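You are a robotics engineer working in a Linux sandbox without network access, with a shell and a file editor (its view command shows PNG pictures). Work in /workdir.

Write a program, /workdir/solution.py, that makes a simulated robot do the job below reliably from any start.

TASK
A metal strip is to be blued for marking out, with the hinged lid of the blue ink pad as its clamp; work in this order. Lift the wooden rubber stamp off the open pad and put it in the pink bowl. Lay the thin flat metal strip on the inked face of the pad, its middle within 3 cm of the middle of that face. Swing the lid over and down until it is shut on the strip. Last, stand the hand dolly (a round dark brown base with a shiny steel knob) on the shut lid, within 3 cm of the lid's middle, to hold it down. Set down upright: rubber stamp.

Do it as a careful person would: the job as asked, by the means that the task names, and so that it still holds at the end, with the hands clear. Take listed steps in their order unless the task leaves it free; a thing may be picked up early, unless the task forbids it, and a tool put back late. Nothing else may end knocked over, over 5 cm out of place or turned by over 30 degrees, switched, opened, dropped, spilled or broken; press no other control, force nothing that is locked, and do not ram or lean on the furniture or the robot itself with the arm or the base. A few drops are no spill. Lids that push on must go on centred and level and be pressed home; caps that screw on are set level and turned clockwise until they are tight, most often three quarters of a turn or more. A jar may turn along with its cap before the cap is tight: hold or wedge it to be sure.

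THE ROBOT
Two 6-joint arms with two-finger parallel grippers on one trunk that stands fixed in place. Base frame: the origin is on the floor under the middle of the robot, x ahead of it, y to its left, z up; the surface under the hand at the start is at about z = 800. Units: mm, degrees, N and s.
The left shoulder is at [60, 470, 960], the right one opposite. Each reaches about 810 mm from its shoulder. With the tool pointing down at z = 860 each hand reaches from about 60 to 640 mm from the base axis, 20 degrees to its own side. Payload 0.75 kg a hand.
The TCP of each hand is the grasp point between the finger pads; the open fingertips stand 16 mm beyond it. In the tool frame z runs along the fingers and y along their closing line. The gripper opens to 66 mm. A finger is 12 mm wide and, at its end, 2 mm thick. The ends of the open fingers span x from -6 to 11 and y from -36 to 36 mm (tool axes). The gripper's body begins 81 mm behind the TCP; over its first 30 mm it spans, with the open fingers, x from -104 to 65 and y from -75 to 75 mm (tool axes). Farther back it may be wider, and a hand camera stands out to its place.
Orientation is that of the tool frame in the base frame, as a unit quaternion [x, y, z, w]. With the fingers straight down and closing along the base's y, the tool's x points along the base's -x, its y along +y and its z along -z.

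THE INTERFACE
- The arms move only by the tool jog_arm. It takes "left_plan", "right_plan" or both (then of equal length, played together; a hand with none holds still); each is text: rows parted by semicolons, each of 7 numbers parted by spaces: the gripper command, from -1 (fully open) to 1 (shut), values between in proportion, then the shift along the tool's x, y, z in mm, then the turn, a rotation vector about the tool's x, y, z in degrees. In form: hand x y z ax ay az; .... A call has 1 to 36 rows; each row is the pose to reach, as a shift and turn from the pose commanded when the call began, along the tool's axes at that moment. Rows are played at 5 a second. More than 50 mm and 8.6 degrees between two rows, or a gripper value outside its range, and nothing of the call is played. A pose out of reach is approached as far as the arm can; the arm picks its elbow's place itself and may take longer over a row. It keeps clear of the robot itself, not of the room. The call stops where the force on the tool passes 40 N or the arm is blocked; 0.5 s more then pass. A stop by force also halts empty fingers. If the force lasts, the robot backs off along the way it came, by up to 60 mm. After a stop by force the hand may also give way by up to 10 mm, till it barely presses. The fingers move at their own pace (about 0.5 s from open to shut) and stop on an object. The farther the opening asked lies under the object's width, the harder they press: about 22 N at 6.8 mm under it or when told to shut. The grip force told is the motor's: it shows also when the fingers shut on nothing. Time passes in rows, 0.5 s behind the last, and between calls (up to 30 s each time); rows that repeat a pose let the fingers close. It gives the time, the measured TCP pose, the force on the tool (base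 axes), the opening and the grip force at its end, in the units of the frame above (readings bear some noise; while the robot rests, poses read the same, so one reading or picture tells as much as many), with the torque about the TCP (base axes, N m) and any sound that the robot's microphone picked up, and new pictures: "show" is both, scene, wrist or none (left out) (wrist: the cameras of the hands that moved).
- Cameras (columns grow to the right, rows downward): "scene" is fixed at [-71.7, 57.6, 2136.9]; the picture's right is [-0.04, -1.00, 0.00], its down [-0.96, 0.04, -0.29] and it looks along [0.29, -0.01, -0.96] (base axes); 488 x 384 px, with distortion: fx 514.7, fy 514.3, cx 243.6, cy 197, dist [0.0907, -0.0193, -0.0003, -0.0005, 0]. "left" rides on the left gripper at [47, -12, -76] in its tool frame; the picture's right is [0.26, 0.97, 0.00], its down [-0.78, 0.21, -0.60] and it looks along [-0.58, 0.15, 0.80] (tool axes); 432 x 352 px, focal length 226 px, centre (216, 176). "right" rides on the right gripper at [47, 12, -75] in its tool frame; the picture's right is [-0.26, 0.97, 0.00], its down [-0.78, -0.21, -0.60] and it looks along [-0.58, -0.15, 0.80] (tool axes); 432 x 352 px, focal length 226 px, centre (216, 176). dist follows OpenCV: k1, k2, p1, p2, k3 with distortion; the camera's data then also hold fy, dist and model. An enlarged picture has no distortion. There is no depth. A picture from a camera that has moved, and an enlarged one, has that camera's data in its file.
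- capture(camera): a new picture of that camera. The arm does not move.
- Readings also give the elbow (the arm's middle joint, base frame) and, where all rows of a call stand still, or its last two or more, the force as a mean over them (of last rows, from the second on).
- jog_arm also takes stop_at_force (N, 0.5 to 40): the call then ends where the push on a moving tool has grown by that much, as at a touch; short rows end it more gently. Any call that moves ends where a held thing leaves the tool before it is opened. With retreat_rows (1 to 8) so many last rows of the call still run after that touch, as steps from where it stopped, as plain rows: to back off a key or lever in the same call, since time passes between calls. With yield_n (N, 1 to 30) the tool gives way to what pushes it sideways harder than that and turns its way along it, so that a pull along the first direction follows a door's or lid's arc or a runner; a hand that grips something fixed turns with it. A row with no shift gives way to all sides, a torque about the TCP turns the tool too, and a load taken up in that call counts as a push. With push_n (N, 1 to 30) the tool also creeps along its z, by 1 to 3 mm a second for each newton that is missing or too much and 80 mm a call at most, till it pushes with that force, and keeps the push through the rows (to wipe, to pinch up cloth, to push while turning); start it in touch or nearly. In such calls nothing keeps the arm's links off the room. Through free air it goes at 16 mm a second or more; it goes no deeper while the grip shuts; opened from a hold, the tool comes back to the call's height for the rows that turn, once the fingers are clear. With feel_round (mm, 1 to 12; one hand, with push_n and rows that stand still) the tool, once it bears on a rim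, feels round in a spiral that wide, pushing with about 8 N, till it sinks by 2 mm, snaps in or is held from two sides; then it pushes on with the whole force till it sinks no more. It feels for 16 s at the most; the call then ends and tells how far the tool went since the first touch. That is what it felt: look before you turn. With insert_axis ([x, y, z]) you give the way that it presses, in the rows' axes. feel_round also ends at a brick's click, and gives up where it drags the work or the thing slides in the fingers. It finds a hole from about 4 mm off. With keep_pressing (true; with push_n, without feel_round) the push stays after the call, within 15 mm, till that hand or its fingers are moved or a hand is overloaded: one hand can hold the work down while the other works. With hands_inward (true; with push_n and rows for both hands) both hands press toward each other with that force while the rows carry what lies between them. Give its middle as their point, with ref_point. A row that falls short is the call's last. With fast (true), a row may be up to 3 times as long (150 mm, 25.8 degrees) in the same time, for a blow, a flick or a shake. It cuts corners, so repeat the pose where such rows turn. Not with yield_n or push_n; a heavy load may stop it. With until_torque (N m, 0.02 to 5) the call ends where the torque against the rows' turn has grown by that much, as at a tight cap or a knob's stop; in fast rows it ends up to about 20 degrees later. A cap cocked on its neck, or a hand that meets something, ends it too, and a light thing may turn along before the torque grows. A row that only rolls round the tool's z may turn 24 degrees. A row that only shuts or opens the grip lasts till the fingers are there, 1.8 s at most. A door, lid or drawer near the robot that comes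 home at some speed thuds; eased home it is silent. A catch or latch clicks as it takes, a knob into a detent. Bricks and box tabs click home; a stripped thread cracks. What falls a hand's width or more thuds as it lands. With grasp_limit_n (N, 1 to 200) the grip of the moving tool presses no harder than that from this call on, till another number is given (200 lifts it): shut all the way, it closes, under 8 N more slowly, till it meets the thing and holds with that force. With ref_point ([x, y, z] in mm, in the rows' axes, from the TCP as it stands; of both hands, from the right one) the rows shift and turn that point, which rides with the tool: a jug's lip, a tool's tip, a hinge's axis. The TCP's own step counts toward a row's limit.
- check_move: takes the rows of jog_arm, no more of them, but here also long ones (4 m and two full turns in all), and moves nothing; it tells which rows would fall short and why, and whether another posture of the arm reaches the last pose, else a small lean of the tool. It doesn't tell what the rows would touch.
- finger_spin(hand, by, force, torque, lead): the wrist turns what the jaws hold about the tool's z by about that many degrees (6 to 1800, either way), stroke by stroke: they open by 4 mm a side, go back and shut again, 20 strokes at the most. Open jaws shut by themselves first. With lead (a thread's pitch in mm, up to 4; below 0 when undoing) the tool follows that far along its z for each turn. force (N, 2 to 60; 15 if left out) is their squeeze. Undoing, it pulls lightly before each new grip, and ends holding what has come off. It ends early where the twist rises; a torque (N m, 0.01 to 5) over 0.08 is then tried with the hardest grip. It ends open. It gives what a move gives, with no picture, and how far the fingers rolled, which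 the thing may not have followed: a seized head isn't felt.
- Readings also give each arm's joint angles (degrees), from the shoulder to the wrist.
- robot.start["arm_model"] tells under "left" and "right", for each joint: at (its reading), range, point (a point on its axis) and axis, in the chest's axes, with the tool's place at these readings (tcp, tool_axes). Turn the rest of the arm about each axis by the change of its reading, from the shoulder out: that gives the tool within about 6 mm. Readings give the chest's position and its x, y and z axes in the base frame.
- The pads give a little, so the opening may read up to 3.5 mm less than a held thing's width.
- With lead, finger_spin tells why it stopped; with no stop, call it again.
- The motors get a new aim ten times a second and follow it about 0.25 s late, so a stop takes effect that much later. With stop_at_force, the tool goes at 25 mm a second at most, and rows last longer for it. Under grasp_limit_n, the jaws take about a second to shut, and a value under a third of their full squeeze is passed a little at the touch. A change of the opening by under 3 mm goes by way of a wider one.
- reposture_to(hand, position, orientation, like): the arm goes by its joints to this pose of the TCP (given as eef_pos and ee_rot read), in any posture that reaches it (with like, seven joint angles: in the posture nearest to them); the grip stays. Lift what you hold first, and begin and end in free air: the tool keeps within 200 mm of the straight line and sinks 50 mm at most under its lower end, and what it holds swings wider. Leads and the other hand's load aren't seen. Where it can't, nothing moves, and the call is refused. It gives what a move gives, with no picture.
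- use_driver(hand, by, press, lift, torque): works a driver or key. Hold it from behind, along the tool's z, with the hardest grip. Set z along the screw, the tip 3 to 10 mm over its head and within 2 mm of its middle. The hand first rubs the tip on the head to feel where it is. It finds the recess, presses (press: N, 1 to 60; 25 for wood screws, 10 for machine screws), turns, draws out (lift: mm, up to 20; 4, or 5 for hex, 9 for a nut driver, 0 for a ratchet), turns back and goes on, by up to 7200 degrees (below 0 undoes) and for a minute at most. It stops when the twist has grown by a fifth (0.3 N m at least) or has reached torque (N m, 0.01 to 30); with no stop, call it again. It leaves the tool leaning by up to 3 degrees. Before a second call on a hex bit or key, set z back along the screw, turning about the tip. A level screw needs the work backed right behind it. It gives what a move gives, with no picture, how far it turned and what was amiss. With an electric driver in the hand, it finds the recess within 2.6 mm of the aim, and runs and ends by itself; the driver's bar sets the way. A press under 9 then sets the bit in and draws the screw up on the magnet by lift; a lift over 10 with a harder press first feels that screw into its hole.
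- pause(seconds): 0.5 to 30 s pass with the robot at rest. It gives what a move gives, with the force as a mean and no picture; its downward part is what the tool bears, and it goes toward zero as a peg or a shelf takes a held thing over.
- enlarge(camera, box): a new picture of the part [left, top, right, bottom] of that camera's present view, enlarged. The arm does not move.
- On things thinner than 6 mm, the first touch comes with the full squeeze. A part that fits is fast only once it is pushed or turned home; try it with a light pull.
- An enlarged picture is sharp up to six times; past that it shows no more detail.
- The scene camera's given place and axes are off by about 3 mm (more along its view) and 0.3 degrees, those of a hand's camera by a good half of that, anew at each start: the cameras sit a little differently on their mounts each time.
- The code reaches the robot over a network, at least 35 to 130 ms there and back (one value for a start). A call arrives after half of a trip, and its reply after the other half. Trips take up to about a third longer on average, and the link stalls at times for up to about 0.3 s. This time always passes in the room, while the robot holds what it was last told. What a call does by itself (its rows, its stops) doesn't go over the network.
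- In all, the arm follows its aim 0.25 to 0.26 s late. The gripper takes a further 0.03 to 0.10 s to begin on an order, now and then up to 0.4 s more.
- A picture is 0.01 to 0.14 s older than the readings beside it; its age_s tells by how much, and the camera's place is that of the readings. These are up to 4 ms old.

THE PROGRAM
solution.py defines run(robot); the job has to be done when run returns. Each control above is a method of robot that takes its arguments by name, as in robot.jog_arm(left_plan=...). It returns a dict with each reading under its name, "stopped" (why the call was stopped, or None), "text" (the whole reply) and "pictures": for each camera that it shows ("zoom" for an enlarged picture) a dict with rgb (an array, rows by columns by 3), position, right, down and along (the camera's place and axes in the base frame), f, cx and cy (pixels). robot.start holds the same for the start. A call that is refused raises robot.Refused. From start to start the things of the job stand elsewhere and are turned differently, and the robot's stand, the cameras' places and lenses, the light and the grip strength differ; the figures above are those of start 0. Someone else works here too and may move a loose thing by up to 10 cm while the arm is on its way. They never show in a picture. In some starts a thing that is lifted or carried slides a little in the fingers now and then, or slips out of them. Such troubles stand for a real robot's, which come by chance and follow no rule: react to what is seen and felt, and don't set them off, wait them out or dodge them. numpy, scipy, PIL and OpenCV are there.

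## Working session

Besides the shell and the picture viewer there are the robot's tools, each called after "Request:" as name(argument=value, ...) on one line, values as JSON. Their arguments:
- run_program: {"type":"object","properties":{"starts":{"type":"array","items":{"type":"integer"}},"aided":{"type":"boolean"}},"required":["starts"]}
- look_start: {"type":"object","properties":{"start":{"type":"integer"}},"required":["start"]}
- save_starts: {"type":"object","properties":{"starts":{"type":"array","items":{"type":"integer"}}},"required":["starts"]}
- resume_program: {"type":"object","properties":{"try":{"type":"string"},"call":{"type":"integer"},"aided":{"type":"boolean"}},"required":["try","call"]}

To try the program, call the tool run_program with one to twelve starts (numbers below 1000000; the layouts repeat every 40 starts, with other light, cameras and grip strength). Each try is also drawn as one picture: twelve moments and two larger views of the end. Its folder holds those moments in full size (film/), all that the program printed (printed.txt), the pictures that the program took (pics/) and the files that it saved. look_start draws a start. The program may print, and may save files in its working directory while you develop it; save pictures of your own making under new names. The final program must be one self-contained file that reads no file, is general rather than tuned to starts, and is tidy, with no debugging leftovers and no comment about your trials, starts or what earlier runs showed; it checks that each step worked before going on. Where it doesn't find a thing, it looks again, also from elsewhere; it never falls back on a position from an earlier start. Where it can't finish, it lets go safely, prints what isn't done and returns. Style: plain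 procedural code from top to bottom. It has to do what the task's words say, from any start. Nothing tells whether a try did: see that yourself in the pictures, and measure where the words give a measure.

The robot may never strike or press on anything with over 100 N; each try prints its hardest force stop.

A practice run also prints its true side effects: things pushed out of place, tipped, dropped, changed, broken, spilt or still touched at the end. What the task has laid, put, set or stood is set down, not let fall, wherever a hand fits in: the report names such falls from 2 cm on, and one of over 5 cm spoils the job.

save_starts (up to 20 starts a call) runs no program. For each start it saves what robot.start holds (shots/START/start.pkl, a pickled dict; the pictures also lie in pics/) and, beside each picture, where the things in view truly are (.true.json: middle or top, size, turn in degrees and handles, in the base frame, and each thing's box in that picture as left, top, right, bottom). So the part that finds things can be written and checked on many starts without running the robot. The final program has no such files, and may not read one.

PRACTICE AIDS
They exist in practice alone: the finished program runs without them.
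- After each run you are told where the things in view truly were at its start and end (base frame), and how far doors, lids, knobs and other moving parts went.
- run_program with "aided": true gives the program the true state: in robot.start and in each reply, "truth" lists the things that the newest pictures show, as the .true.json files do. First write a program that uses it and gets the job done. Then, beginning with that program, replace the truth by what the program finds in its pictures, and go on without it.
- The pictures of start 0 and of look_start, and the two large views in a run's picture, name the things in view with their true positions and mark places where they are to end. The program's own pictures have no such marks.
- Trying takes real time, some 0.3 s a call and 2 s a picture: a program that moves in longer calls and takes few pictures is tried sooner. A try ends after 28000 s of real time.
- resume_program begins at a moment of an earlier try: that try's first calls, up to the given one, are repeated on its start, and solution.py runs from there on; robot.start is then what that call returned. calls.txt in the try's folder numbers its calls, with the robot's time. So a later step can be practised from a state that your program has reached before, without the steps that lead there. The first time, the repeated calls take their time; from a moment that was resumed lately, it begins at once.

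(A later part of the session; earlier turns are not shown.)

```bash
cd /workdir && ls && ls dev && wc -l src/* solution.py && cmp solution.py dev/final_v5.py && echo same && cat src/2_motion.py
```

```text
dev
pics
runs
shots
solution.py
src
start0
__pycache__
a.png
an1.py
an2.py
audit.py
audit2.py
b.png
build.py
cal.py
chk.py
col.py
dbg.sh
ea.py
ed.py
el.py
es.py
ex.py
final_v1.py
final_v2.py
final_v3.py
final_v4.py
final_v5.py
fl.py
fz.py
g.py
harness.py
hk.py
kf.py
kin.py
lays.py
lb.pkl
lb.py
lb2.py
lb3.py
lib.py
m.py
m0.png
m10.png
m20.png
m30.png
mod.py
mont.py
moves.pkl
odd.sh
reach.py
reg.py
reg2.py
replay.py
rp.py
sag.py
side.py
src_v1
src_v2
src_v3
src_v4
src_v5
src_v6
src_v7
src_v8
st.py
stub.py
sum.sh
tab.py
tb.py
td.py
td2.py
td3.py
tf.py
tin.pkl
tin.py
tin0.py
tl.py
tp.py
tpad.py
tpad2.py
tpad3.py
tpad4.py
ts.py
tu.py
tv.py
tz.py
use.sh
v1.py
v2.py
v3.py
v4.py
v5.py
x.py
x_body.py
x_dangle.py
x_drop.py
x_edge.py
x_flip.py
x_grip.py
x_half.py
x_lid.py
x_lid2.py
x_move.py
x_pad.py
x_scene.py
     2 src/0_note.py
   464 src/1_vision.py
   375 src/2_motion.py
   680 src/3_job.py
  1505 solution.py
  3026 total
same


# ---------------------------------------------------------------- moving the arms

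HANDS = ("left", "right")
JOINTS = [0, 1, 3, 4, 5, 6]
OPEN, TIP, FLANK = 66.0, 16.0, 0.25
STRETCHED = 60.0
TRUNK = box((0, 168), (-600, 600), (TABLE - 50, TABLE + 50))
TIP_CORNER = np.array([6.5, 0.0, TIP])
# Spreads of an arm's hidden errors: its joints' offsets, then shift and turn of the map and of its camera's mount.
ERROR_SPREAD = np.r_[0.6, 0.4, 0.4, 2.2, 1.5, 2.4, np.repeat([4.5, 0.2, 1.5, 0.15], 3)]
ERROR_DRIFT = np.repeat([0.0, 0.0, 0.3, 0.04, 0.0, 0.0], 3)
LOCATING_NOISE = np.repeat([0.4, 0.07], 3)


def make_rig(robot):
    """Everything that is known about the robot and the table."""
    rig = {"robot": robot, "now": robot.start, "things": {}, "tint": {}, "done": {}, "failed": [], "fell": set(),
           "map": np.zeros(MAP_GRID.shape[:2], np.float32)}
    for hand in HANDS:
        model = robot.start["arm_model"][hand]
        points = np.array(model["point"])[JOINTS] + robot.start["chest position"]
        axes = np.array(model["axis"])[JOINTS]
        tcp = np.array(model["tcp"]) + robot.start["chest position"]
        rig[hand] = {"at": np.array(model["at"])[JOINTS], "range": np.array(model["range"])[JOINTS],
                     "points": points, "axes": axes / np.linalg.norm(axes, axis=1)[:, None], "tcp": tcp,
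                     "tool": Rotation.from_matrix(np.array(model["tool_axes"]).T).as_matrix(),
                     "links": np.linalg.norm(np.diff([points[1], points[2], points[4], tcp], axis=0), axis=1),
                     "shoulder": points[1], "way": np.zeros(6), "opening": OPEN, "held": None,
                     "errors": np.zeros(18), "doubt": np.diag(ERROR_SPREAD ** 2)}
    return rig


def forward(arm, angles):
    """The tool's place, axes and Jacobian (per degree) at these joint angles."""
    R, t, axes, points = np.eye(3), np.zeros(3), [], []
    for axis, point, change in zip(arm["axes"], arm["points"], np.radians(angles - arm["at"])):
        axes.append(R @ axis)
        points.append(R @ point + t)
        joint = cv2.Rodrigues(axis * change)[0]
        t, R = t + R @ (point - joint @ point), R @ joint
    p = R @ arm["tcp"] + t
    return p, R @ arm["tool"], np.c_[np.radians(np.cross(axes, p - np.array(points))), axes].T


def inverse(arm, p, R, angles):
    """The joint angles near the given ones that put the tool at this pose."""
    scale = np.array([1, 1, 1, 3, 3, 3])
    for _ in range(25):
        place, axes, jacobian = forward(arm, angles)
        miss, jacobian = np.r_[p - place, turn_of(R @ axes.T)] * scale, jacobian * scale[:, None]
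        step = np.linalg.solve(jacobian.T @ jacobian + 0.02 * np.eye(6), jacobian.T @ miss)
        angles = angles + step / max(1.0, np.abs(step).max() / 15)
        if np.abs(step).max() < 0.01:
            break
    return angles


def posture(arm, p, R):
    """The upper arm's slope, the bends of elbow and wrist and the rolls of forearm and hand at this pose."""
    upper, fore, hand = arm["links"]
    reach = p - R[:, 2] * hand - arm["shoulder"]
    length = np.linalg.norm(reach)
    elbow = np.arccos(np.clip((length ** 2 - upper ** 2 - fore ** 2) / (2 * upper * fore), -1, 1))
    droop = np.arcsin(reach[2] / length) - np.arctan2(upper * np.sin(elbow), fore + upper * np.cos(elbow))
    x, y, z = R.T @ turn(UP * heading(reach)) @ turn([0, -np.degrees(droop), 0])
    return np.degrees([droop + elbow, elbow, np.arccos(np.clip(z[0], -1, 1)),
                       np.arctan2(z[1], -z[2]), np.arctan2(y[0], -x[0])])


def friction_lag(arm, angles, way):
    """How far each joint rests from its command after it has moved this way (+1 or -1; 0 for a slack joint)."""
    p, R, _ = forward(arm, angles)
    lever = flat_distance(p - R[:, 2] * arm["links"][2], arm["shoulder"])
    rising = np.array([-0.12, -0.65, -0.4, -0.25, -0.3, -0.2])
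    falling = np.array([0.12, max(0.6, 0.0045 * lever - 0.4), 0.6, 0.25, 0.35, 0.2])
    return rising * (way > 0) + falling * (way < 0)


def read_pose(rig, hand):
    return np.array(rig["now"][hand + "_eef_pos"]), Rotation.from_quat(rig["now"][hand + "_ee_rot"]).as_matrix()


def read_angles(rig, hand):
    return np.array(rig["now"][hand + "_joint angles"])[JOINTS]


def error_terms(arm, angles):
    """How each hidden error shifts and turns the tool at these joint angles."""
    _, R, jacobian = forward(arm, angles)
    return np.c_[jacobian, np.eye(6), np.kron(np.eye(2), R)]


def correction(arm, angles):
    """The shift and the turn from the tool's pose as read to its true one."""
    error = error_terms(arm, angles) @ arm["errors"]
    return error[:3], turn(error[3:])


def learn_errors(arm, angles, shift, twist):
    """Update the hidden errors by a measured correction, as a Kalman filter does."""
    terms, doubt = error_terms(arm, angles), arm["doubt"] + np.diag(ERROR_DRIFT ** 2)
    gain = doubt @ terms.T @ np.linalg.inv(terms @ doubt @ terms.T + np.diag(LOCATING_NOISE ** 2))
    arm["errors"] = arm["errors"] + gain @ (np.r_[shift, turn_of(twist)] - terms @ arm["errors"])
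    arm["doubt"] = doubt - gain @ terms @ doubt


def tool_pose(rig, hand):
    """Where the tool truly is."""
    (p, R), (shift, twist) = read_pose(rig, hand), correction(rig[hand], read_angles(rig, hand))
    return p + shift, twist @ R


def between(a, b, step, degrees=5.0):
    """Evenly spaced poses after a, up to b."""
    swing = turn_of(b[1] @ a[1].T)
    count = int(np.ceil(max(np.linalg.norm(b[0] - a[0]) / step, np.linalg.norm(swing) / degrees, 1e-6)))
    return [(a[0] + (b[0] - a[0]) * k / count, turn(swing * k / count) @ a[1]) for k in range(1, count + 1)]


def route(arm, a, b, step):
    """Poses after a, up to b, turning the way round that keeps the hand's roll within its range."""
    swing = turn_of(b[1] @ a[1].T)
    if np.linalg.norm(swing) < 120:
        return between(a, b, step)
    roll = (posture(arm, *a)[4] + posture(arm, *b)[4]) / 2
    middle = min((((a[0] + b[0]) / 2, turn(UP * yaw) @ turn(swing / 2) @ a[1]) for yaw in (0, 180)),
                 key=lambda pose: abs(posture(arm, *pose)[4] - roll))
    return between(a, middle, step) + between(middle, b, step)


def jog(rig, hand, rows, **options):
    """Play rows of (opening, shift, turn). True if nothing stopped them."""
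    plan = ";".join(" ".join(f"{value:.3f}" for value in (1 - 2 * opening / OPEN, *shift, *swing))
                    for opening, shift, swing in rows)
    rig["now"] = rig["robot"].jog_arm(**{hand + "_plan": plan}, **options)
    rig[hand]["opening"] = rows[-1][0]
    if rig["now"]["stopped"]:
        rig[hand]["way"] = np.zeros(6)
    return not rig["now"]["stopped"]


def aims_along(arm, angles, path):
    """The commands that take the tool along a path, leading each joint by its friction lag.

    The first is the present command; each comes with the number of its pose on the path.
    """
    aims, rested = [(0, forward(arm, angles - friction_lag(arm, angles, arm["way"]))[:2])], angles
    for number, (p, R) in enumerate(path):
        shift, twist = correction(arm, angles)
        angles = inverse(arm, p - shift, twist.T @ R, angles)
        going = np.abs(angles - rested) > 0.12
        arm["way"] = np.where(going, np.sign(angles - rested), arm["way"])
        rested = np.where(going, angles, rested)
        aim = forward(arm, angles - friction_lag(arm, angles, arm["way"]))[:2]
        aims += [(number, pose) for pose in between(aims[-1][1], aim, 48, 8)]
        if len(aims) > 30:
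            break
    return aims[:37]


def move(rig, hand, poses, step=25.0):
    """Take the tool through these poses, step mm a row. True if it was neither stopped nor fell short.

    In a stretched arm the joints' friction alone can read as too great a force, so it goes on after one such stop.
    """
    arm, path, excused = rig[hand], [tool_pose(rig, hand)], False
    for pose in poses:
        path += route(arm, path[-1], pose, step)
    del path[0]
    while path:
        (_, (p0, R0)), *aims = aims_along(arm, inverse(arm, *read_pose(rig, hand), read_angles(rig, hand)), path)
        went = jog(rig, hand, [(arm["opening"], R0.T @ (p - p0), turn_of(R0.T @ R)) for _, (p, R) in aims])
        last, (aim, _) = aims[-1]
        if went and np.linalg.norm(read_pose(rig, hand)[0] - aim) < 30:
            del path[:last + 1]
        elif went or excused or "force" not in rig["now"]["stopped"] or read_angles(rig, hand)[2] > STRETCHED:
            return False
        else:
            excused = True
            del path[:np.argmin([np.linalg.norm(p - tool_pose(rig, hand)[0]) for p, _ in path[:last + 1]])]
    return True


def settle(rig, hand, pose, within=2.0, step=25.0, via=()):
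    """Move to a pose and correct until the tool rests there. True if it got there unhindered."""
    for poses in ([*via, pose], [pose], [pose], [pose], [pose]):
        if not move(rig, hand, poses, step):
            return False
        p, R = tool_pose(rig, hand)
        miss = np.linalg.norm(p - pose[0])
        if miss < within and np.linalg.norm(turn_of(R @ pose[1].T)) < within:
            break
    return miss < 3 * within + 4


def set_fingers(rig, hand, opening, rows=1):
    """Open or shut the fingers over so many rows; returns the opening that they reach."""
    openings = np.linspace(min(rig["now"][hand + "_width"], OPEN), opening, rows + 1)[1:]
    if not jog(rig, hand, [(value, np.zeros(3), np.zeros(3)) for value in (*openings, opening)]):
        jog(rig, hand, [(opening, np.zeros(3), np.zeros(3))] * 2)
    return rig["now"][hand + "_width"]


def touch_down(rig, hand, limit):
    """Lower the tool in small steps until it stalls on something, then ease the pressure. True if it stalled.

    Friction alone can hold the tool for a few steps, so the less force it meets, the longer it has to stall.
    """
    top, shortfall = tool_pose(rig, hand)[0][2], 0.0
    firm = max(rig["now"][hand + "_wrist_force"][2], 5) + 13
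    while top - tool_pose(rig, hand)[0][2] < limit:
        p, R = tool_pose(rig, hand)
        if not move(rig, hand, [(p - UP * 2.5, R)]):
            return True
        sunk, force = p[2] - tool_pose(rig, hand)[0][2], rig["now"][hand + "_wrist_force"][2]
        shortfall = 2.5 - sunk + (shortfall if sunk < 1.8 else 0.0)
        if shortfall > (1.5 if force > firm else np.interp(force, (2, 5, 10), (18, 11, 4.5))):
            jog(rig, hand, [(rig[hand]["opening"], R.T @ UP * (shortfall + 0.5), np.zeros(3))])
            return True
    return False


def tool_axes(azimuth, lean, roll=0.0):
    """Fingers down, leaning forward toward the azimuth, then rolled about their own axis."""
    return turn(UP * azimuth) @ turn([0, 180 - lean, 0]) @ turn(UP * roll)


def stand_off(pose, distance):
    """A pose back along the fingers and above the given one."""
    return pose[0] + unit(UP - pose[1][:, 2]) * distance, pose[1]


def backed(pose, distance):
    return pose[0] - pose[1][:, 2] * distance, pose[1]


def raised(pose, height):
    return pose[0] + UP * height, pose[1]


def azimuth_to(rig, hand, place):
    return heading(place - rig[hand]["shoulder"])


def facing(R):
    """The azimuth toward which a tool with these axes leans, or would lean."""
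    return heading(np.cross(R[:, 1], UP))


def park(rig, hand):
    """Raise the hand and take it to its own side, out of the scene camera's sight lines; a load stays upright."""
    arm, (p, R) = rig[hand], tool_pose(rig, hand)
    axes = turn(-UP * facing(R)) @ R if arm["held"] else tool_axes(0, 0)
    home = arm["shoulder"] + [190, 0, 80] + (UP + axes[:, 2]) * arm["links"][2]
    if np.linalg.norm(p - home) > 40:
        inward = unit((arm["shoulder"] - p) * [1, 1, 0])
        rise = max(0.0, TABLE + (190 if arm["held"] else 160) - p[2])
        move(rig, hand, [(p + (UP + inward * 0.3) * rise, R), (home, axes)], 35)
    wrist_flipped = read_angles(rig, hand)[4] < 0
    if wrist_flipped and not arm["held"] and tool_pose(rig, hand)[0][2] > TABLE + 150:
        with suppress(rig["robot"].Refused):
            rig["now"] = rig["robot"].reposture_to(hand=hand, position=home.tolist(),
                                                   orientation=Rotation.from_matrix(axes).as_quat().tolist(),
                                                   like=rig["robot"].start[hand + "_joint angles"])
            arm["way"] = np.zeros(6)


# ---------------------------------------------------------------- keeping clear of things

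def finger_points(opening, step=6):
    """Points on the fingers, which widen from their tips like pyramids, in tool axes."""
    points = []
    for back in np.r_[0:36:step, 36:90:2 * step]:
        half = min(4 + FLANK * back, 21)
        ys = max(opening, 0.2) / 2 + np.linspace(0.08 * back, min(2 + 0.43 * back, 27), 3)
        points.append(box(np.linspace(2.5 - half, 2.5 + half, 5), np.r_[ys, -ys], [TIP - back]))
    return np.vstack(points)


def gripper_points(opening):
    """Points on the fingers, their rail and the two cameras, in tool axes."""
    return np.vstack([finger_points(opening),
                      box((-24, 0, 24), np.linspace(-76, 76, 11), (-73, -98)),
                      box((38, 50, 62), (-26, -9, 9, 26), (-72, -85, -98)),
                      box((-120, -100, -80, -60), (-26, 0, 26), (-88, -130))])


def planes_of(points):
    return np.unique(ConvexHull(points).equations.round(4), axis=0)


def body_of(points):
    """A convex body, as its middle, its radius and the planes of its faces."""
    return points.mean(0), np.linalg.norm(points - points.mean(0), axis=1).max(), planes_of(points)


def obstacles(rig, without=()):
    """The robot's trunk and the known things as convex bodies."""
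    bodies = [TRUNK]
    for kind, thing in rig["things"].items():
        parts = [points for _, points in parts_of(thing)]
        if kind == "bowl":
            wall = np.array([[44, 0, 0], [49, 0, 0], [80, 0, 56], [86, 0, 56]], float)
            parts = [thing["p"] + np.vstack([wall @ turn(UP * a).T, wall @ turn(UP * (a + 30)).T])
                     for a in range(0, 360, 30)]
        names = ["pad", "pad", "lid", "lid"] if kind == "pad" else [kind] * len(parts)
        bodies += [part for part, name in zip(parts, names) if name not in without]
    return [body_of(points) for points in bodies]


def clearance(bodies, points, pose):
    """The gap between points that ride with the tool and the nearest body, 30 mm at most.

    The table counts only for the gripper's own body: the fingers and their load may touch it.
    """
    placed = pose[0] + points @ pose[1].T
    gap = placed[points[:, 2] < -70, 2].min(initial=TABLE + 30) - TABLE
    for middle, radius, planes in bodies:
        near = placed[np.linalg.norm(placed - middle, axis=1) < radius + gap]
        if len(near):
            gap = min(gap, (near @ planes[:, :3].T + planes[:, 3]).max(1).min())
    return gap


def strain(arm, poses):
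    """Zero for poses that the arm takes with ease, more near its limits, infinite beyond them."""
    slope, elbow, wrist, forearm_roll, hand_roll = np.array([posture(arm, *pose) for pose in poses]).T
    if (slope.min() < 11 or elbow.min() < 17 or elbow.max() > 150 or wrist.min() < 10 or wrist.max() > 120
            or np.abs(forearm_roll).max() > 110 or np.abs(hand_roll).max() > 160):
        return np.inf
    return (1.5 * max(0.0, 36 - elbow.min()) + max(0.0, 22 - wrist.min())
            + max(0.0, np.abs(hand_roll).max() - 70) / 10)


def crowding(gap):
    return np.inf if gap < 0 else 4 * max(0.0, 14 - gap) + 30 * max(0.0, 3 - gap)


def cheapest(plans):
    return min((plan for plan in plans if plan and np.isfinite(plan["cost"])), key=lambda plan: plan["cost"],
               default=None)


def clear_path(bodies, points, path):
    """The path, raised so that the points pass as low as is safe over the bodies."""
    heights = []
    for p, R in path:
        rise = 0.0
        while clearance(bodies, points, (p + UP * rise, R)) < 14 and rise < 150:
            rise += 4
        heights.append(p[2] + rise)
    return [(np.r_[p[:2], max(heights[max(0, i - 1):i + 2])], R) for i, (p, R) in enumerate(path)]


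def detour(arm, bodies, start, end, height):
    """Poses from start to end, bent so that a load goes round tall things where the arm can.

    They keep to this height, or come down evenly from a start that lies well above the end.
    """
    straight = [start] + route(arm, start, end, 15)
    share = np.linspace(0, 1, len(straight))[:, None]
    line = np.array([p if start[0][2] > end[0][2] + 20 else np.r_[p[:2], height] for p, _ in straight])
    sideways = unit(np.cross(UP, end[0] - start[0]))
    plans = []
    for bend in range(-120, 121, 30):
        for skew in (0.6, 1.0, 1.7):
            places = line + sideways * bend * np.sin(np.pi * share ** skew)
            steps = np.linalg.norm(np.gradient(places, axis=0), axis=1)
            risk = sum(np.maximum(radius + 30 - np.hypot(*(places - middle)[:, :2].T), 0) * (middle[2] - TABLE)
                       for middle, radius, _ in bodies) / 700
            path = [(place, R) for place, (_, R) in zip(places, straight)]
            plans.append({"cost": steps @ (1 + risk) + min(strain(arm, path[1::2]), 1000), "path": path})
    return [start, *cheapest(plans)["path"][1:-1], end]
```

```bash
cd /workdir && sed -n 1,420p src/3_job.py
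```

```text
# ---------------------------------------------------------------- looking

KINDS = ("pad", "bowl", "stamp", "strip", "dolly")
FACE, LID_TOP, BOWL_FLOOR = 13.0, HINGE[2] + LID_THICK, 4.0
SURE_MATCH, GOOD_MATCH, FAIR_MATCH = 0.7, 0.6, 0.45
CLEAR_MATCH = {"pad": 0.96, "bowl": 0.8, "stamp": 0.8, "strip": 0.8, "dolly": 0.8}
UPRIGHT, AJAR, SHUT = 100.0, 55.0, 8.0


def take_view(rig, camera):
    view = make_view(rig["robot"].capture(camera=camera)["pictures"][camera], rig["tint"].get(camera))
    rig["tint"].setdefault(camera, view["tint"])
    return view


def close_view(rig, wide, place):
    """An enlarged scene picture of the table around a place; its grain goes into the map."""
    height, width = wide["rgb"].shape[:2]
    half = min(190 * wide["f"][0] / np.linalg.norm(place - wide["p"]), height / 2) * np.array([width / height, 1])
    middle = np.clip(project(wide, place), half, [width, height] - half)
    reply = rig["robot"].enlarge(camera="scene", box=[int(value) for value in (*(middle - half), *(middle + half))])
    view = make_view(reply["pictures"]["zoom"], wide["tint"])
    grain, valid = grain_seen(view)
    rig["map"][valid] = grain[valid]
    return view


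def foot_height(rig, thing):
    """The height of the surface on which the thing rests."""
    pad, bowl = rig["things"].get("pad"), rig["things"].get("bowl")
    if thing["kind"] in ("pad", "bowl"):
        return TABLE
    middle = thing["p"] + thing["R"] @ GRIP_POINT[thing["kind"]] / 3
    ahead, aside, _ = (middle - pad["p"]) @ pad["R"] if pad else (np.inf, np.inf, 0)
    if abs(aside) < 55 and -36 < ahead < (110 if pad["lid"] > 155 else 36):
        return TABLE + (FACE if pad["lid"] > 30 else LID_TOP)
    if bowl and flat_distance(middle, bowl["p"]) < 60:
        return TABLE + BOWL_FLOOR
    return TABLE


def refit(rig, view, thing):
    """Fit the thing anew, resting on whatever is under it.

    From above, a shut lid looks like one ajar; there the hand's verdict on it stands.
    """
    thing = fit(view, resting(thing, foot_height(rig, thing)), slack_of(thing, 10))
    if thing["kind"] == "pad" and rig["done"].get("lid") and thing["lid"] < AJAR:
        thing = fit(view, dict(thing, lid=0.0), [10, 10, 0, 0, 0, 10, 0])
    return thing


def survey(rig):
    """Park the hands and find the things with the scene camera."""
    for hand in HANDS:
        park(rig, hand)
    rig["wide"], closer = take_view(rig, "scene"), []
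    held = [rig[hand]["held"]["kind"] for hand in HANDS if rig[hand]["held"]]
    for kind in KINDS:
        before = rig["things"].pop(kind, None)
        if kind in held or kind == "strip" and rig["things"].get("pad", {"lid": 180})["lid"] < 75:
            continue
        thing = search(rig["wide"], kind, before)
        if thing["match"]:
            thing = refit(rig, rig["wide"], thing)
            view = next((view for view in closer if in_picture(view, project(view, thing["p"]), 95)), None)
            if view is None:
                view = close_view(rig, rig["wide"], thing["p"])
                closer.append(view)
            thing = refit(rig, view, thing)
            fell = kind in rig["fell"]
            doubtful = fell or askew(thing) or thing["match"] < CLEAR_MATCH[kind]
            if doubtful and (other := search(view, kind, before, fell))["match"]:
                thing = max(thing, refit(rig, view, other), key=merit)
            note("  scene", kind, thing["p"], heading(thing["R"][:, 0]), thing["lid"], thing["match"], *([thing["R"][:, 2] * 100] if tilt_of(thing) > 5 else []))
            if thing["match"] > GOOD_MATCH:
                rig["things"][kind] = thing


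def hand_view(rig, hand):
    """A picture from the hand's camera. Where the grain tells its true place, the arm's errors are learnt from it."""
    arm, angles, view = rig[hand], read_angles(rig, hand), take_view(rig, hand)
    p, R = read_pose(rig, hand)
    lever, axes = view["p"] - p, view["R"]
    fingers = finger_points(rig["now"][hand + "_width"])
    view["fingers"] = [planes_of((fingers[fingers[:, 1] * side > 0] @ R.T - lever) @ axes) - [0, 0, 0, 1]
                       for side in (-1, 1)]
    shift, twist = correction(arm, angles)
    tilts = [(0, 0)] if arm["errors"].any() else [(0, 0), (4, 0), (-4, 0), (0, 4), (0, -4)]
    for tilt in tilts:
        guess = turn([*tilt, 0]) @ twist
        located = locate_camera(rig["map"], dict(view, p=p + shift + guess @ lever, R=guess @ axes))
        if located:
            twist = located["R"] @ axes.T
            learn_errors(arm, angles, located["p"] - twist @ lever - p, twist)
            break
    note("  locate", hand, located and located["support"], correction(arm, angles)[0] - shift, correction(arm, angles)[0], turn_of(correction(arm, angles)[1]))
    shift, twist = correction(arm, angles)
    return dict(located or dict(view, p=p + shift + twist @ lever, R=twist @ axes), located=bool(located))


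def other_views(rig):
    """Enlarged parts of the whole table, then views of it from each hand."""
    for x in (300, 600):
        for y in (0, 280, -280):
            yield close_view(rig, rig["wide"], np.array([x, y, TABLE]))
    for hand, side in zip(HANDS, (1, -1)):
        for x, y, azimuth in ((520, 300, -80), (230, 180, -15)):
            move(rig, hand, [(np.array([x, y * side, TABLE + 230]), tool_axes(azimuth * side, 0))], 35)
            yield hand_view(rig, hand)
        park(rig, hand)


def look_around(rig, kind):
    """Look again, and from elsewhere, for a thing of which the survey is not sure."""
    for view in other_views(rig):
        thing, known = search(view, kind, rig["things"].get(kind)), rig["things"].get(kind, {"match": GOOD_MATCH})
        thing = refit(rig, view, thing) if thing["match"] else thing
        note("  around", kind, thing.get("p"), thing["match"])
        if thing["match"] > known["match"]:
            rig["things"][kind] = thing
            if thing["match"] > SURE_MATCH:
                break
    for hand in HANDS:
        park(rig, hand)


def sight(view, thing, any_lid=False):
    """The thing as the view shows it near its expected place, or None."""
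    slack = slack_of(thing, 8, 1.5 if view["located"] else 3)
    slacks = [slack, [3, 3, 12, 8, 8, 8, 0]] if tilt_of(thing) > 10 else [slack]
    starts = [dict(thing, lid=lid) for lid in range(0, 171, 15) if any_lid] + [thing]
    start = max((fit(view, start, slack, (8, 5, 3)) for start in starts), key=lambda thing: thing["match"])
    seen = max((fit(view, dict(thing, lid=start["lid"]), slack, reaches) for slack in slacks
                for reaches in ((8, 5, 3, 2, 2), (28, 16, 8, 5, 3, 2))), key=lambda thing: thing["match"])
    note("  sight", thing["kind"], seen["p"] - thing["p"], turn_of(seen["R"] @ thing["R"].T), seen["match"], *([thing["lid"], seen["lid"]] if thing["kind"] == "pad" else []))
    moved = np.linalg.norm(seen["p"] - thing["p"])
    return seen if seen["match"] > (FAIR_MATCH if moved < 6 else GOOD_MATCH) and moved < 25 else None


def approach(rig, hand, pose):
    """Come to a pose from above, stopping on the way to locate the hand where its camera sees the table."""
    p, R = pose
    to_upright = swing_to(R[:, 2], -UP)
    above = raised((p, turn(unit(to_upright) * max(0.0, np.linalg.norm(to_upright) - 32)) @ R),
                   max(0.0, TABLE + 150 - p[2]))
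    inward = unit((rig[hand]["shoulder"] - p) * [1, 1, 0])
    above = min(((above[0] + inward * back, above[1]) for back in range(0, 160, 10)),
                key=lambda pose: strain(rig[hand], [pose]))
    rig[hand]["opening"] = OPEN
    if not move(rig, hand, [above], 30):
        return False
    hand_view(rig, hand)
    start = tool_pose(rig, hand)
    path = clear_path(obstacles(rig), gripper_points(OPEN), [start] + route(rig[hand], start, pose, 15))
    return settle(rig, hand, path[-1], 5, 20, path[1:-1])


# ---------------------------------------------------------------- planning grips

def shyness(rig, task, R):
    """A cost for tool axes like those with which the same task has failed."""
    return 20 * sum(task == other and np.linalg.norm(turn_of(R @ axes.T)) < 20 for other, axes in rig["failed"])


def holding_pose(thing, held):
    """The tool's pose in which the thing lies as held, that is, as given in tool axes."""
    R = thing["R"] @ held["R"].T
    return thing["p"] - R @ held["p"], R


def in_tool(thing, pose):
    return dict(thing, p=(thing["p"] - pose[0]) @ pose[1], R=pose[1].T @ thing["R"])


def from_tool(held, pose):
    return dict(held, p=pose[0] + pose[1] @ held["p"], R=pose[1] @ held["R"])


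def swung(held, share=1.0):
    """The held thing once it has swung this share of the way round its knob into line with the fingers."""
    swing, knob = turn(swing_to(held["R"][:, 2], -UP) * share), held["R"] @ GRIP_POINT[held["kind"]]
    return dict(held, p=held["p"] + knob - swing @ knob, R=swing @ held["R"])


def grips(rig, hand, thing):
    """Ways to grip the thing, as (cost, tool pose, width between the fingers)."""
    for lean in range(0, 58, 4):
        if thing["kind"] == "strip":
            for quarter, along in [(90, 0), (90, -10), (90, 10), (270, 0), (270, -10), (270, 10), (0, 0), (180, 0)]:
                R = tool_axes(heading(thing["R"][:, 0]) + quarter, lean)
                point = thing["p"] + thing["R"][:, 1] * along - R @ [2.5 + min(lean / 6, 3), 0, TIP]
                point[2] = thing["p"][2] - (R @ TIP_CORNER)[2]
                yield (lean + abs(along), (point, R), 16.0) if quarter % 180 else (lean + 25, (point, R), 50.0)
            continue
        knob, width = thing["p"] + thing["R"] @ GRIP_POINT[thing["kind"]], KNOB_WIDTH[thing["kind"]]
        for aside in (0, -20, 20, -45, 45):
            R = tool_axes(azimuth_to(rig, hand, knob) + aside, lean)
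            if tilt_of(thing) < 10:
                yield lean + abs(aside) / 3, (knob - R @ [2.5, 0, 4], R), width
                continue
            across = unit(np.cross(thing["R"][:, 2], R[:, 2]))
            for y in (across, -across) if abs(across[2]) < 0.35 else ():
                R = np.c_[np.cross(y, R[:, 2]), y, R[:, 2]]
                for shallower in (0, 5):
                    yield lean + 100 * abs(y[2]) + 4 * shallower, (knob - R @ [2.5, 0, 6 + shallower], R), width


def goal_on(base, kind):
    """Where a thing is to rest on the bowl or the pad."""
    return base["p"] + base["R"][:, 2] * {"stamp": BOWL_FLOOR, "strip": FACE, "dolly": LID_TOP}[kind]


def spare_room(held, R, pad):
    """How much nearer to a pad's front edge a strip, held with the tool's axes at R, could safely lie."""
    if not pad or held["kind"] != "strip":
        return 0.0
    return 20 - np.abs(points_of(dict(held, p=np.zeros(3))) @ R.T @ pad["R"][:, 0]).max()


def put_pose(held, R, goal, pad=None):
    """The tool's pose with axes R that rests the held thing on the goal; on a pad's face, away from its lid."""
    thing, room = from_tool(held, (np.zeros(3), R)), spare_room(held, R, pad)
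    if room > 0:
        goal = goal - pad["R"][:, 0] * min(room, 5)
    return goal - np.r_[thing["p"][:2], points_of(thing)[:, 2].min()], R


def plan_put(rig, hand, held, width, goal, pad=None):
    """The tool's axes that suit the arm best for setting the held thing down upright at the goal."""
    bodies = obstacles(rig, [held["kind"], pad and "pad"])
    level, points = held["R"].T, gripper_points(width + RELEASE[held["kind"]])
    tips, price = ((0, 6, 12, 18, 24), 1.5) if held["kind"] == "strip" else ((0, -3, 3, -6, 6), 6)
    choices = sorted((abs(aside) / 5 + abs(tip) * price, aside, tip)
                     for aside in (0, -20, 20, -40, 40, -65, 65, -100, 100, -140, 140) for tip in tips)
    best = None
    for cost, aside, tip in choices:
        if best and best["cost"] <= cost:
            break
        R = turn(UP * (azimuth_to(rig, hand, goal) + aside - facing(level))) @ level @ turn([0, -tip, 0])
        pose = put_pose(held, R, goal, pad)
        cost += strain(rig[hand], [pose, raised(pose, HOVER[held["kind"]])]) + 2.5 * max(0.0, -spare_room(held, R, pad))
        if np.isfinite(cost):
            best = cheapest([best, {"cost": cost + crowding(clearance(bodies, points, pose)), "R": R}])
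    return best


def plan_carry(rig, thing, goal, pad=None):
    """The hand and the grip that carry the thing to the goal with the least trouble, or None."""
    kind = thing["kind"]
    bodies = obstacles(rig, [kind, foot_height(rig, thing) > TABLE + BOWL_FLOOR and "pad"])
    if tilt_of(thing) > 10:
        bodies.append(body_of(parts_of(thing)[0][1]))
    choices = [(cost + strain(rig[hand], [pose, backed(pose, 70), raised(pose, 40)]) + shyness(rig, kind, pose[1]),
                hand, pose, width) for hand in HANDS for cost, pose, width in grips(rig, hand, thing)]
    best = None
    for cost, hand, pose, width in sorted(choices, key=lambda choice: choice[0]):
        if cost >= (best["cost"] if best else np.inf):
            break
        extra, opening = min((price + crowding(min(clearance(bodies, gripper_points(opening), backed(pose, back))
                                                   for back in (0, 20, 45))), opening)
                             for price, opening in ((0, min(OPEN, width + 26)), (12, width + 14), (40, width + 8)))
        cost += extra
        held = in_tool(thing, pose)
        carried = swung(held) if tilt_of(thing) > 10 else held
        put = cost < (best["cost"] if best else np.inf) and plan_put(rig, hand, carried, width, goal, pad)
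        if put:
            best = cheapest([best, {"cost": cost + put["cost"], "hand": hand, "held": held, "width": width,
                                    "opening": opening, "goal": goal,
                                    "left": from_tool(carried, put_pose(carried, put["R"], goal, pad))}])
    return best


def free_spots(rig, view, near):
    """Places with bare table all around them, the nearest first."""
    grid = level_grid(MAP_CORNER, WORK_SIZE, 5, TABLE)
    bare = sample(view["is"]["wood"] + view["is"]["orange"] * 0.5, project(view, grid)) > 0.3
    room = 5 * cv2.distanceTransform(cv2.medianBlur(bare.astype(np.uint8), 3), cv2.DIST_L2, 3)
    spots = grid[::8, ::8][room[::8, ::8] > 60]
    return sorted((spot for spot in spots if all(flat_distance(spot, thing["p"]) > 75
                                                 for thing in rig["things"].values())),
                  key=lambda spot: flat_distance(spot, near))


def plan_relay(rig, thing, goal, pad):
    """A first carry to a free spot from which a second one reaches the goal."""
    plans = []
    for spot in free_spots(rig, rig["wide"], np.array([400.0, 0.0]))[:8]:
        first = plan_carry(rig, thing, spot)
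        second = first and plan_carry(rig, first["left"], goal, pad)
        if second:
            plans.append(dict(first, cost=first["cost"] + second["cost"] / 2 + 30, relay=True))
    return cheapest(plans)


# ---------------------------------------------------------------- picking and placing

KNOB_WIDTH = {"stamp": 28.0, "dolly": 36.0}
RELEASE = {"stamp": 22.0, "strip": 7.0, "dolly": 22.0}
HOVER = {"stamp": 60.0, "strip": 35.0, "dolly": 30.0}
BASE = {"stamp": "bowl", "strip": "pad", "dolly": "pad"}


def pick(rig, thing, plan):
    """Grip a thing, correcting by the hand's camera on the way down. True if the fingers hold it."""
    hand, hover = plan["hand"], 10 if thing["kind"] == "strip" else 0
    note("pick", thing["kind"], hand, plan["cost"], "z", holding_pose(thing, plan["held"])[1][:, 2] * 100, plan["width"], plan["opening"], plan["goal"])
    if not approach(rig, hand, backed(holding_pose(thing, plan["held"]), 70)):
        return False
    thing = first = sight(hand_view(rig, hand), thing)
    rig[hand]["opening"] = plan["opening"]
    for attempt in range(4):
        if not thing:
            return False
        pose = raised(holding_pose(thing, plan["held"]), hover)
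        miss = pose[0] - tool_pose(rig, hand)[0]
        if np.hypot(*miss[:2]) < 2.5 and abs(miss[2]) < 4 or attempt == 3:
            break
        if np.isinf(strain(rig[hand], [pose])) or not settle(rig, hand, pose, 2, 10):
            return False
        thing = sight(hand_view(rig, hand), first)
    note("  miss", miss)
    if hover:
        touch_down(rig, hand, 20)
    width = set_fingers(rig, hand, 0.0, 4)
    note("  width", width, rig["now"][hand + "_gripper_force"])
    held = in_tool(thing, tool_pose(rig, hand))
    held.update(p=held["p"] * [1, 0, 1] + plan["held"]["p"] * [0, 1, 0], width=width)
    if thing["kind"] == "strip" and 0.8 < width < 5:
        # The strip has flipped onto its edge. Set down with the hand rolled aside, it will fall flat.
        rig[hand]["held"] = dict(held, R=turn([30 if hand == "left" else -30, 0, 0]) @ held["R"])
    elif -6 < width - plan["width"] < 4:
        rig[hand]["held"] = held
    return rig[hand]["held"] is not None


def still_holds(rig, hand):
    """Whether the fingers' opening says that the thing is still between them."""
    arm = rig[hand]
    if arm["held"] and rig["now"][hand + "_width"] < arm["held"]["width"] / 4:
        rig["fell"].add(arm["held"]["kind"])
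        arm["held"] = None
    return arm["held"] is not None


def check_hold(rig, hand, view):
    """Measure how the thing now sits in the fingers. True if it is still there."""
    if not still_holds(rig, hand):
        note("  LOST")
        return False
    arm, pose = rig[hand], tool_pose(rig, hand)
    seen = fit(view, from_tool(arm["held"], pose), [4, 4, 4, 6, 6, 6, 0], (12, 8, 5, 3, 2))
    note("  hold", in_tool(seen, pose)["p"] + in_tool(seen, pose)["R"] @ GRIP_POINT[seen["kind"]], turn_of(in_tool(seen, pose)["R"] @ arm["held"]["R"].T), seen["match"], rig["now"][hand + "_width"])
    if seen["match"] > GOOD_MATCH:
        arm["held"] = in_tool(seen, pose)
    return True


def load_points(held):
    """Points on the gripper and on what it holds, in tool axes."""
    load = points_of(held)
    return np.vstack([gripper_points(held["width"]), load, (load + np.roll(load, 1, 0)) / 2])


def lift_off(rig, hand):
    """Raise the held thing a little and draw it back from under whatever overhangs it."""
    pose, held = raised(tool_pose(rig, hand), 10), rig[hand]["held"]
    bodies, points = obstacles(rig, [held["kind"], "pad"]), load_points(held)
    end = max((backed(pose, back) for back in (10, 25, 40, 55)),
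              key=lambda end: min(14, *(clearance(bodies, points, raised(end, rise)) for rise in range(0, 100, 10))))
    move(rig, hand, [pose, end], 8)


def let_hang(rig, hand, spot):
    """Take a toppled thing by its knob to above a spot and ease the grip until it swings upright."""
    arm, start = rig[hand], tool_pose(rig, hand)
    stages = [swung(arm["held"], share) for share in np.linspace(0, 1, 9)]
    place, axes = spot + UP * (20 + GRIP_POINT[arm["held"]["kind"]][2]), turn(swing_to(start[1][:, 2], -UP)) @ start[1]
    _, end = min((strain(arm, [(place, turn(UP * yaw) @ axes)]) + abs(yaw) / 30, yaw) for yaw in range(-165, 181, 15))
    path = [start] + route(arm, start, (place, turn(UP * end) @ axes), 15)
    points = np.vstack([load_points(held) for held in stages[::4]])
    move(rig, hand, clear_path(obstacles(rig, [arm["held"]["kind"]]), points, path), 12)
    for force in (14, 8, 5, 3, 2, 1):
        if not jog(rig, hand, [(0.0, np.zeros(3), np.zeros(3))] * 15, grasp_limit_n=force):
            break
        view, pose = hand_view(rig, hand), tool_pose(rig, hand)
        seen = max((fit(view, from_tool(held, pose), [3, 3, 3, 6, 6, 6, 0], (12, 8, 5, 3, 2)) for held in stages),
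                   key=lambda thing: thing["match"])
        note("  hang", force, tilt_of(seen), seen["match"], rig["now"][hand + "_width"], TRUTH(seen["kind"]))
        arm["held"] = in_tool(seen, pose)
        if seen["match"] > FAIR_MATCH and tilt_of(seen) < 15:
            break
    jog(rig, hand, [(0.0, np.zeros(3), np.zeros(3))] * 4, grasp_limit_n=200)


def carry_to(rig, hand, goal, pad):
    """Carry the held thing to above the goal, keeping it low. Returns the hand's view if it gets there with it."""
    held, start = rig[hand]["held"], tool_pose(rig, hand)
    put, bodies = plan_put(rig, hand, held, held["width"], goal, pad), obstacles(rig, [held["kind"]])
    if not put:
        return None
    above = raised(put_pose(held, put["R"], goal, pad), HOVER[held["kind"]])
    path = detour(rig[hand], bodies, start, above, put_pose(held, put["R"], UP * (TABLE + 22))[0][2])
    arrived = move(rig, hand, clear_path(bodies, load_points(held), path), 20)
    view = hand_view(rig, hand)
    return view if check_hold(rig, hand, view) and arrived else None


def set_down(rig, hand, goal, pad):
    """Lower the held thing onto the goal. True if it comes to rest there."""
    held = rig[hand]["held"]
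    put = plan_put(rig, hand, held, held["width"], goal, pad)
    pose = put_pose(held, put["R"] if put else tool_pose(rig, hand)[1], goal, pad)
    settle(rig, hand, raised(pose, 8), 3, 10, [(np.r_[pose[0][:2], tool_pose(rig, hand)[0][2]], pose[1])])
    touched = still_holds(rig, hand) and touch_down(rig, hand, tool_pose(rig, hand)[0][2] - pose[0][2] + 14)
    miss = tool_pose(rig, hand)[0] - pose[0]
    note("  touch", touched, miss, "tilt", tilt_of(from_tool(held, tool_pose(rig, hand))))
    return touched and still_holds(rig, hand) and np.hypot(*miss[:2]) < 12 and miss[2] < 12
```

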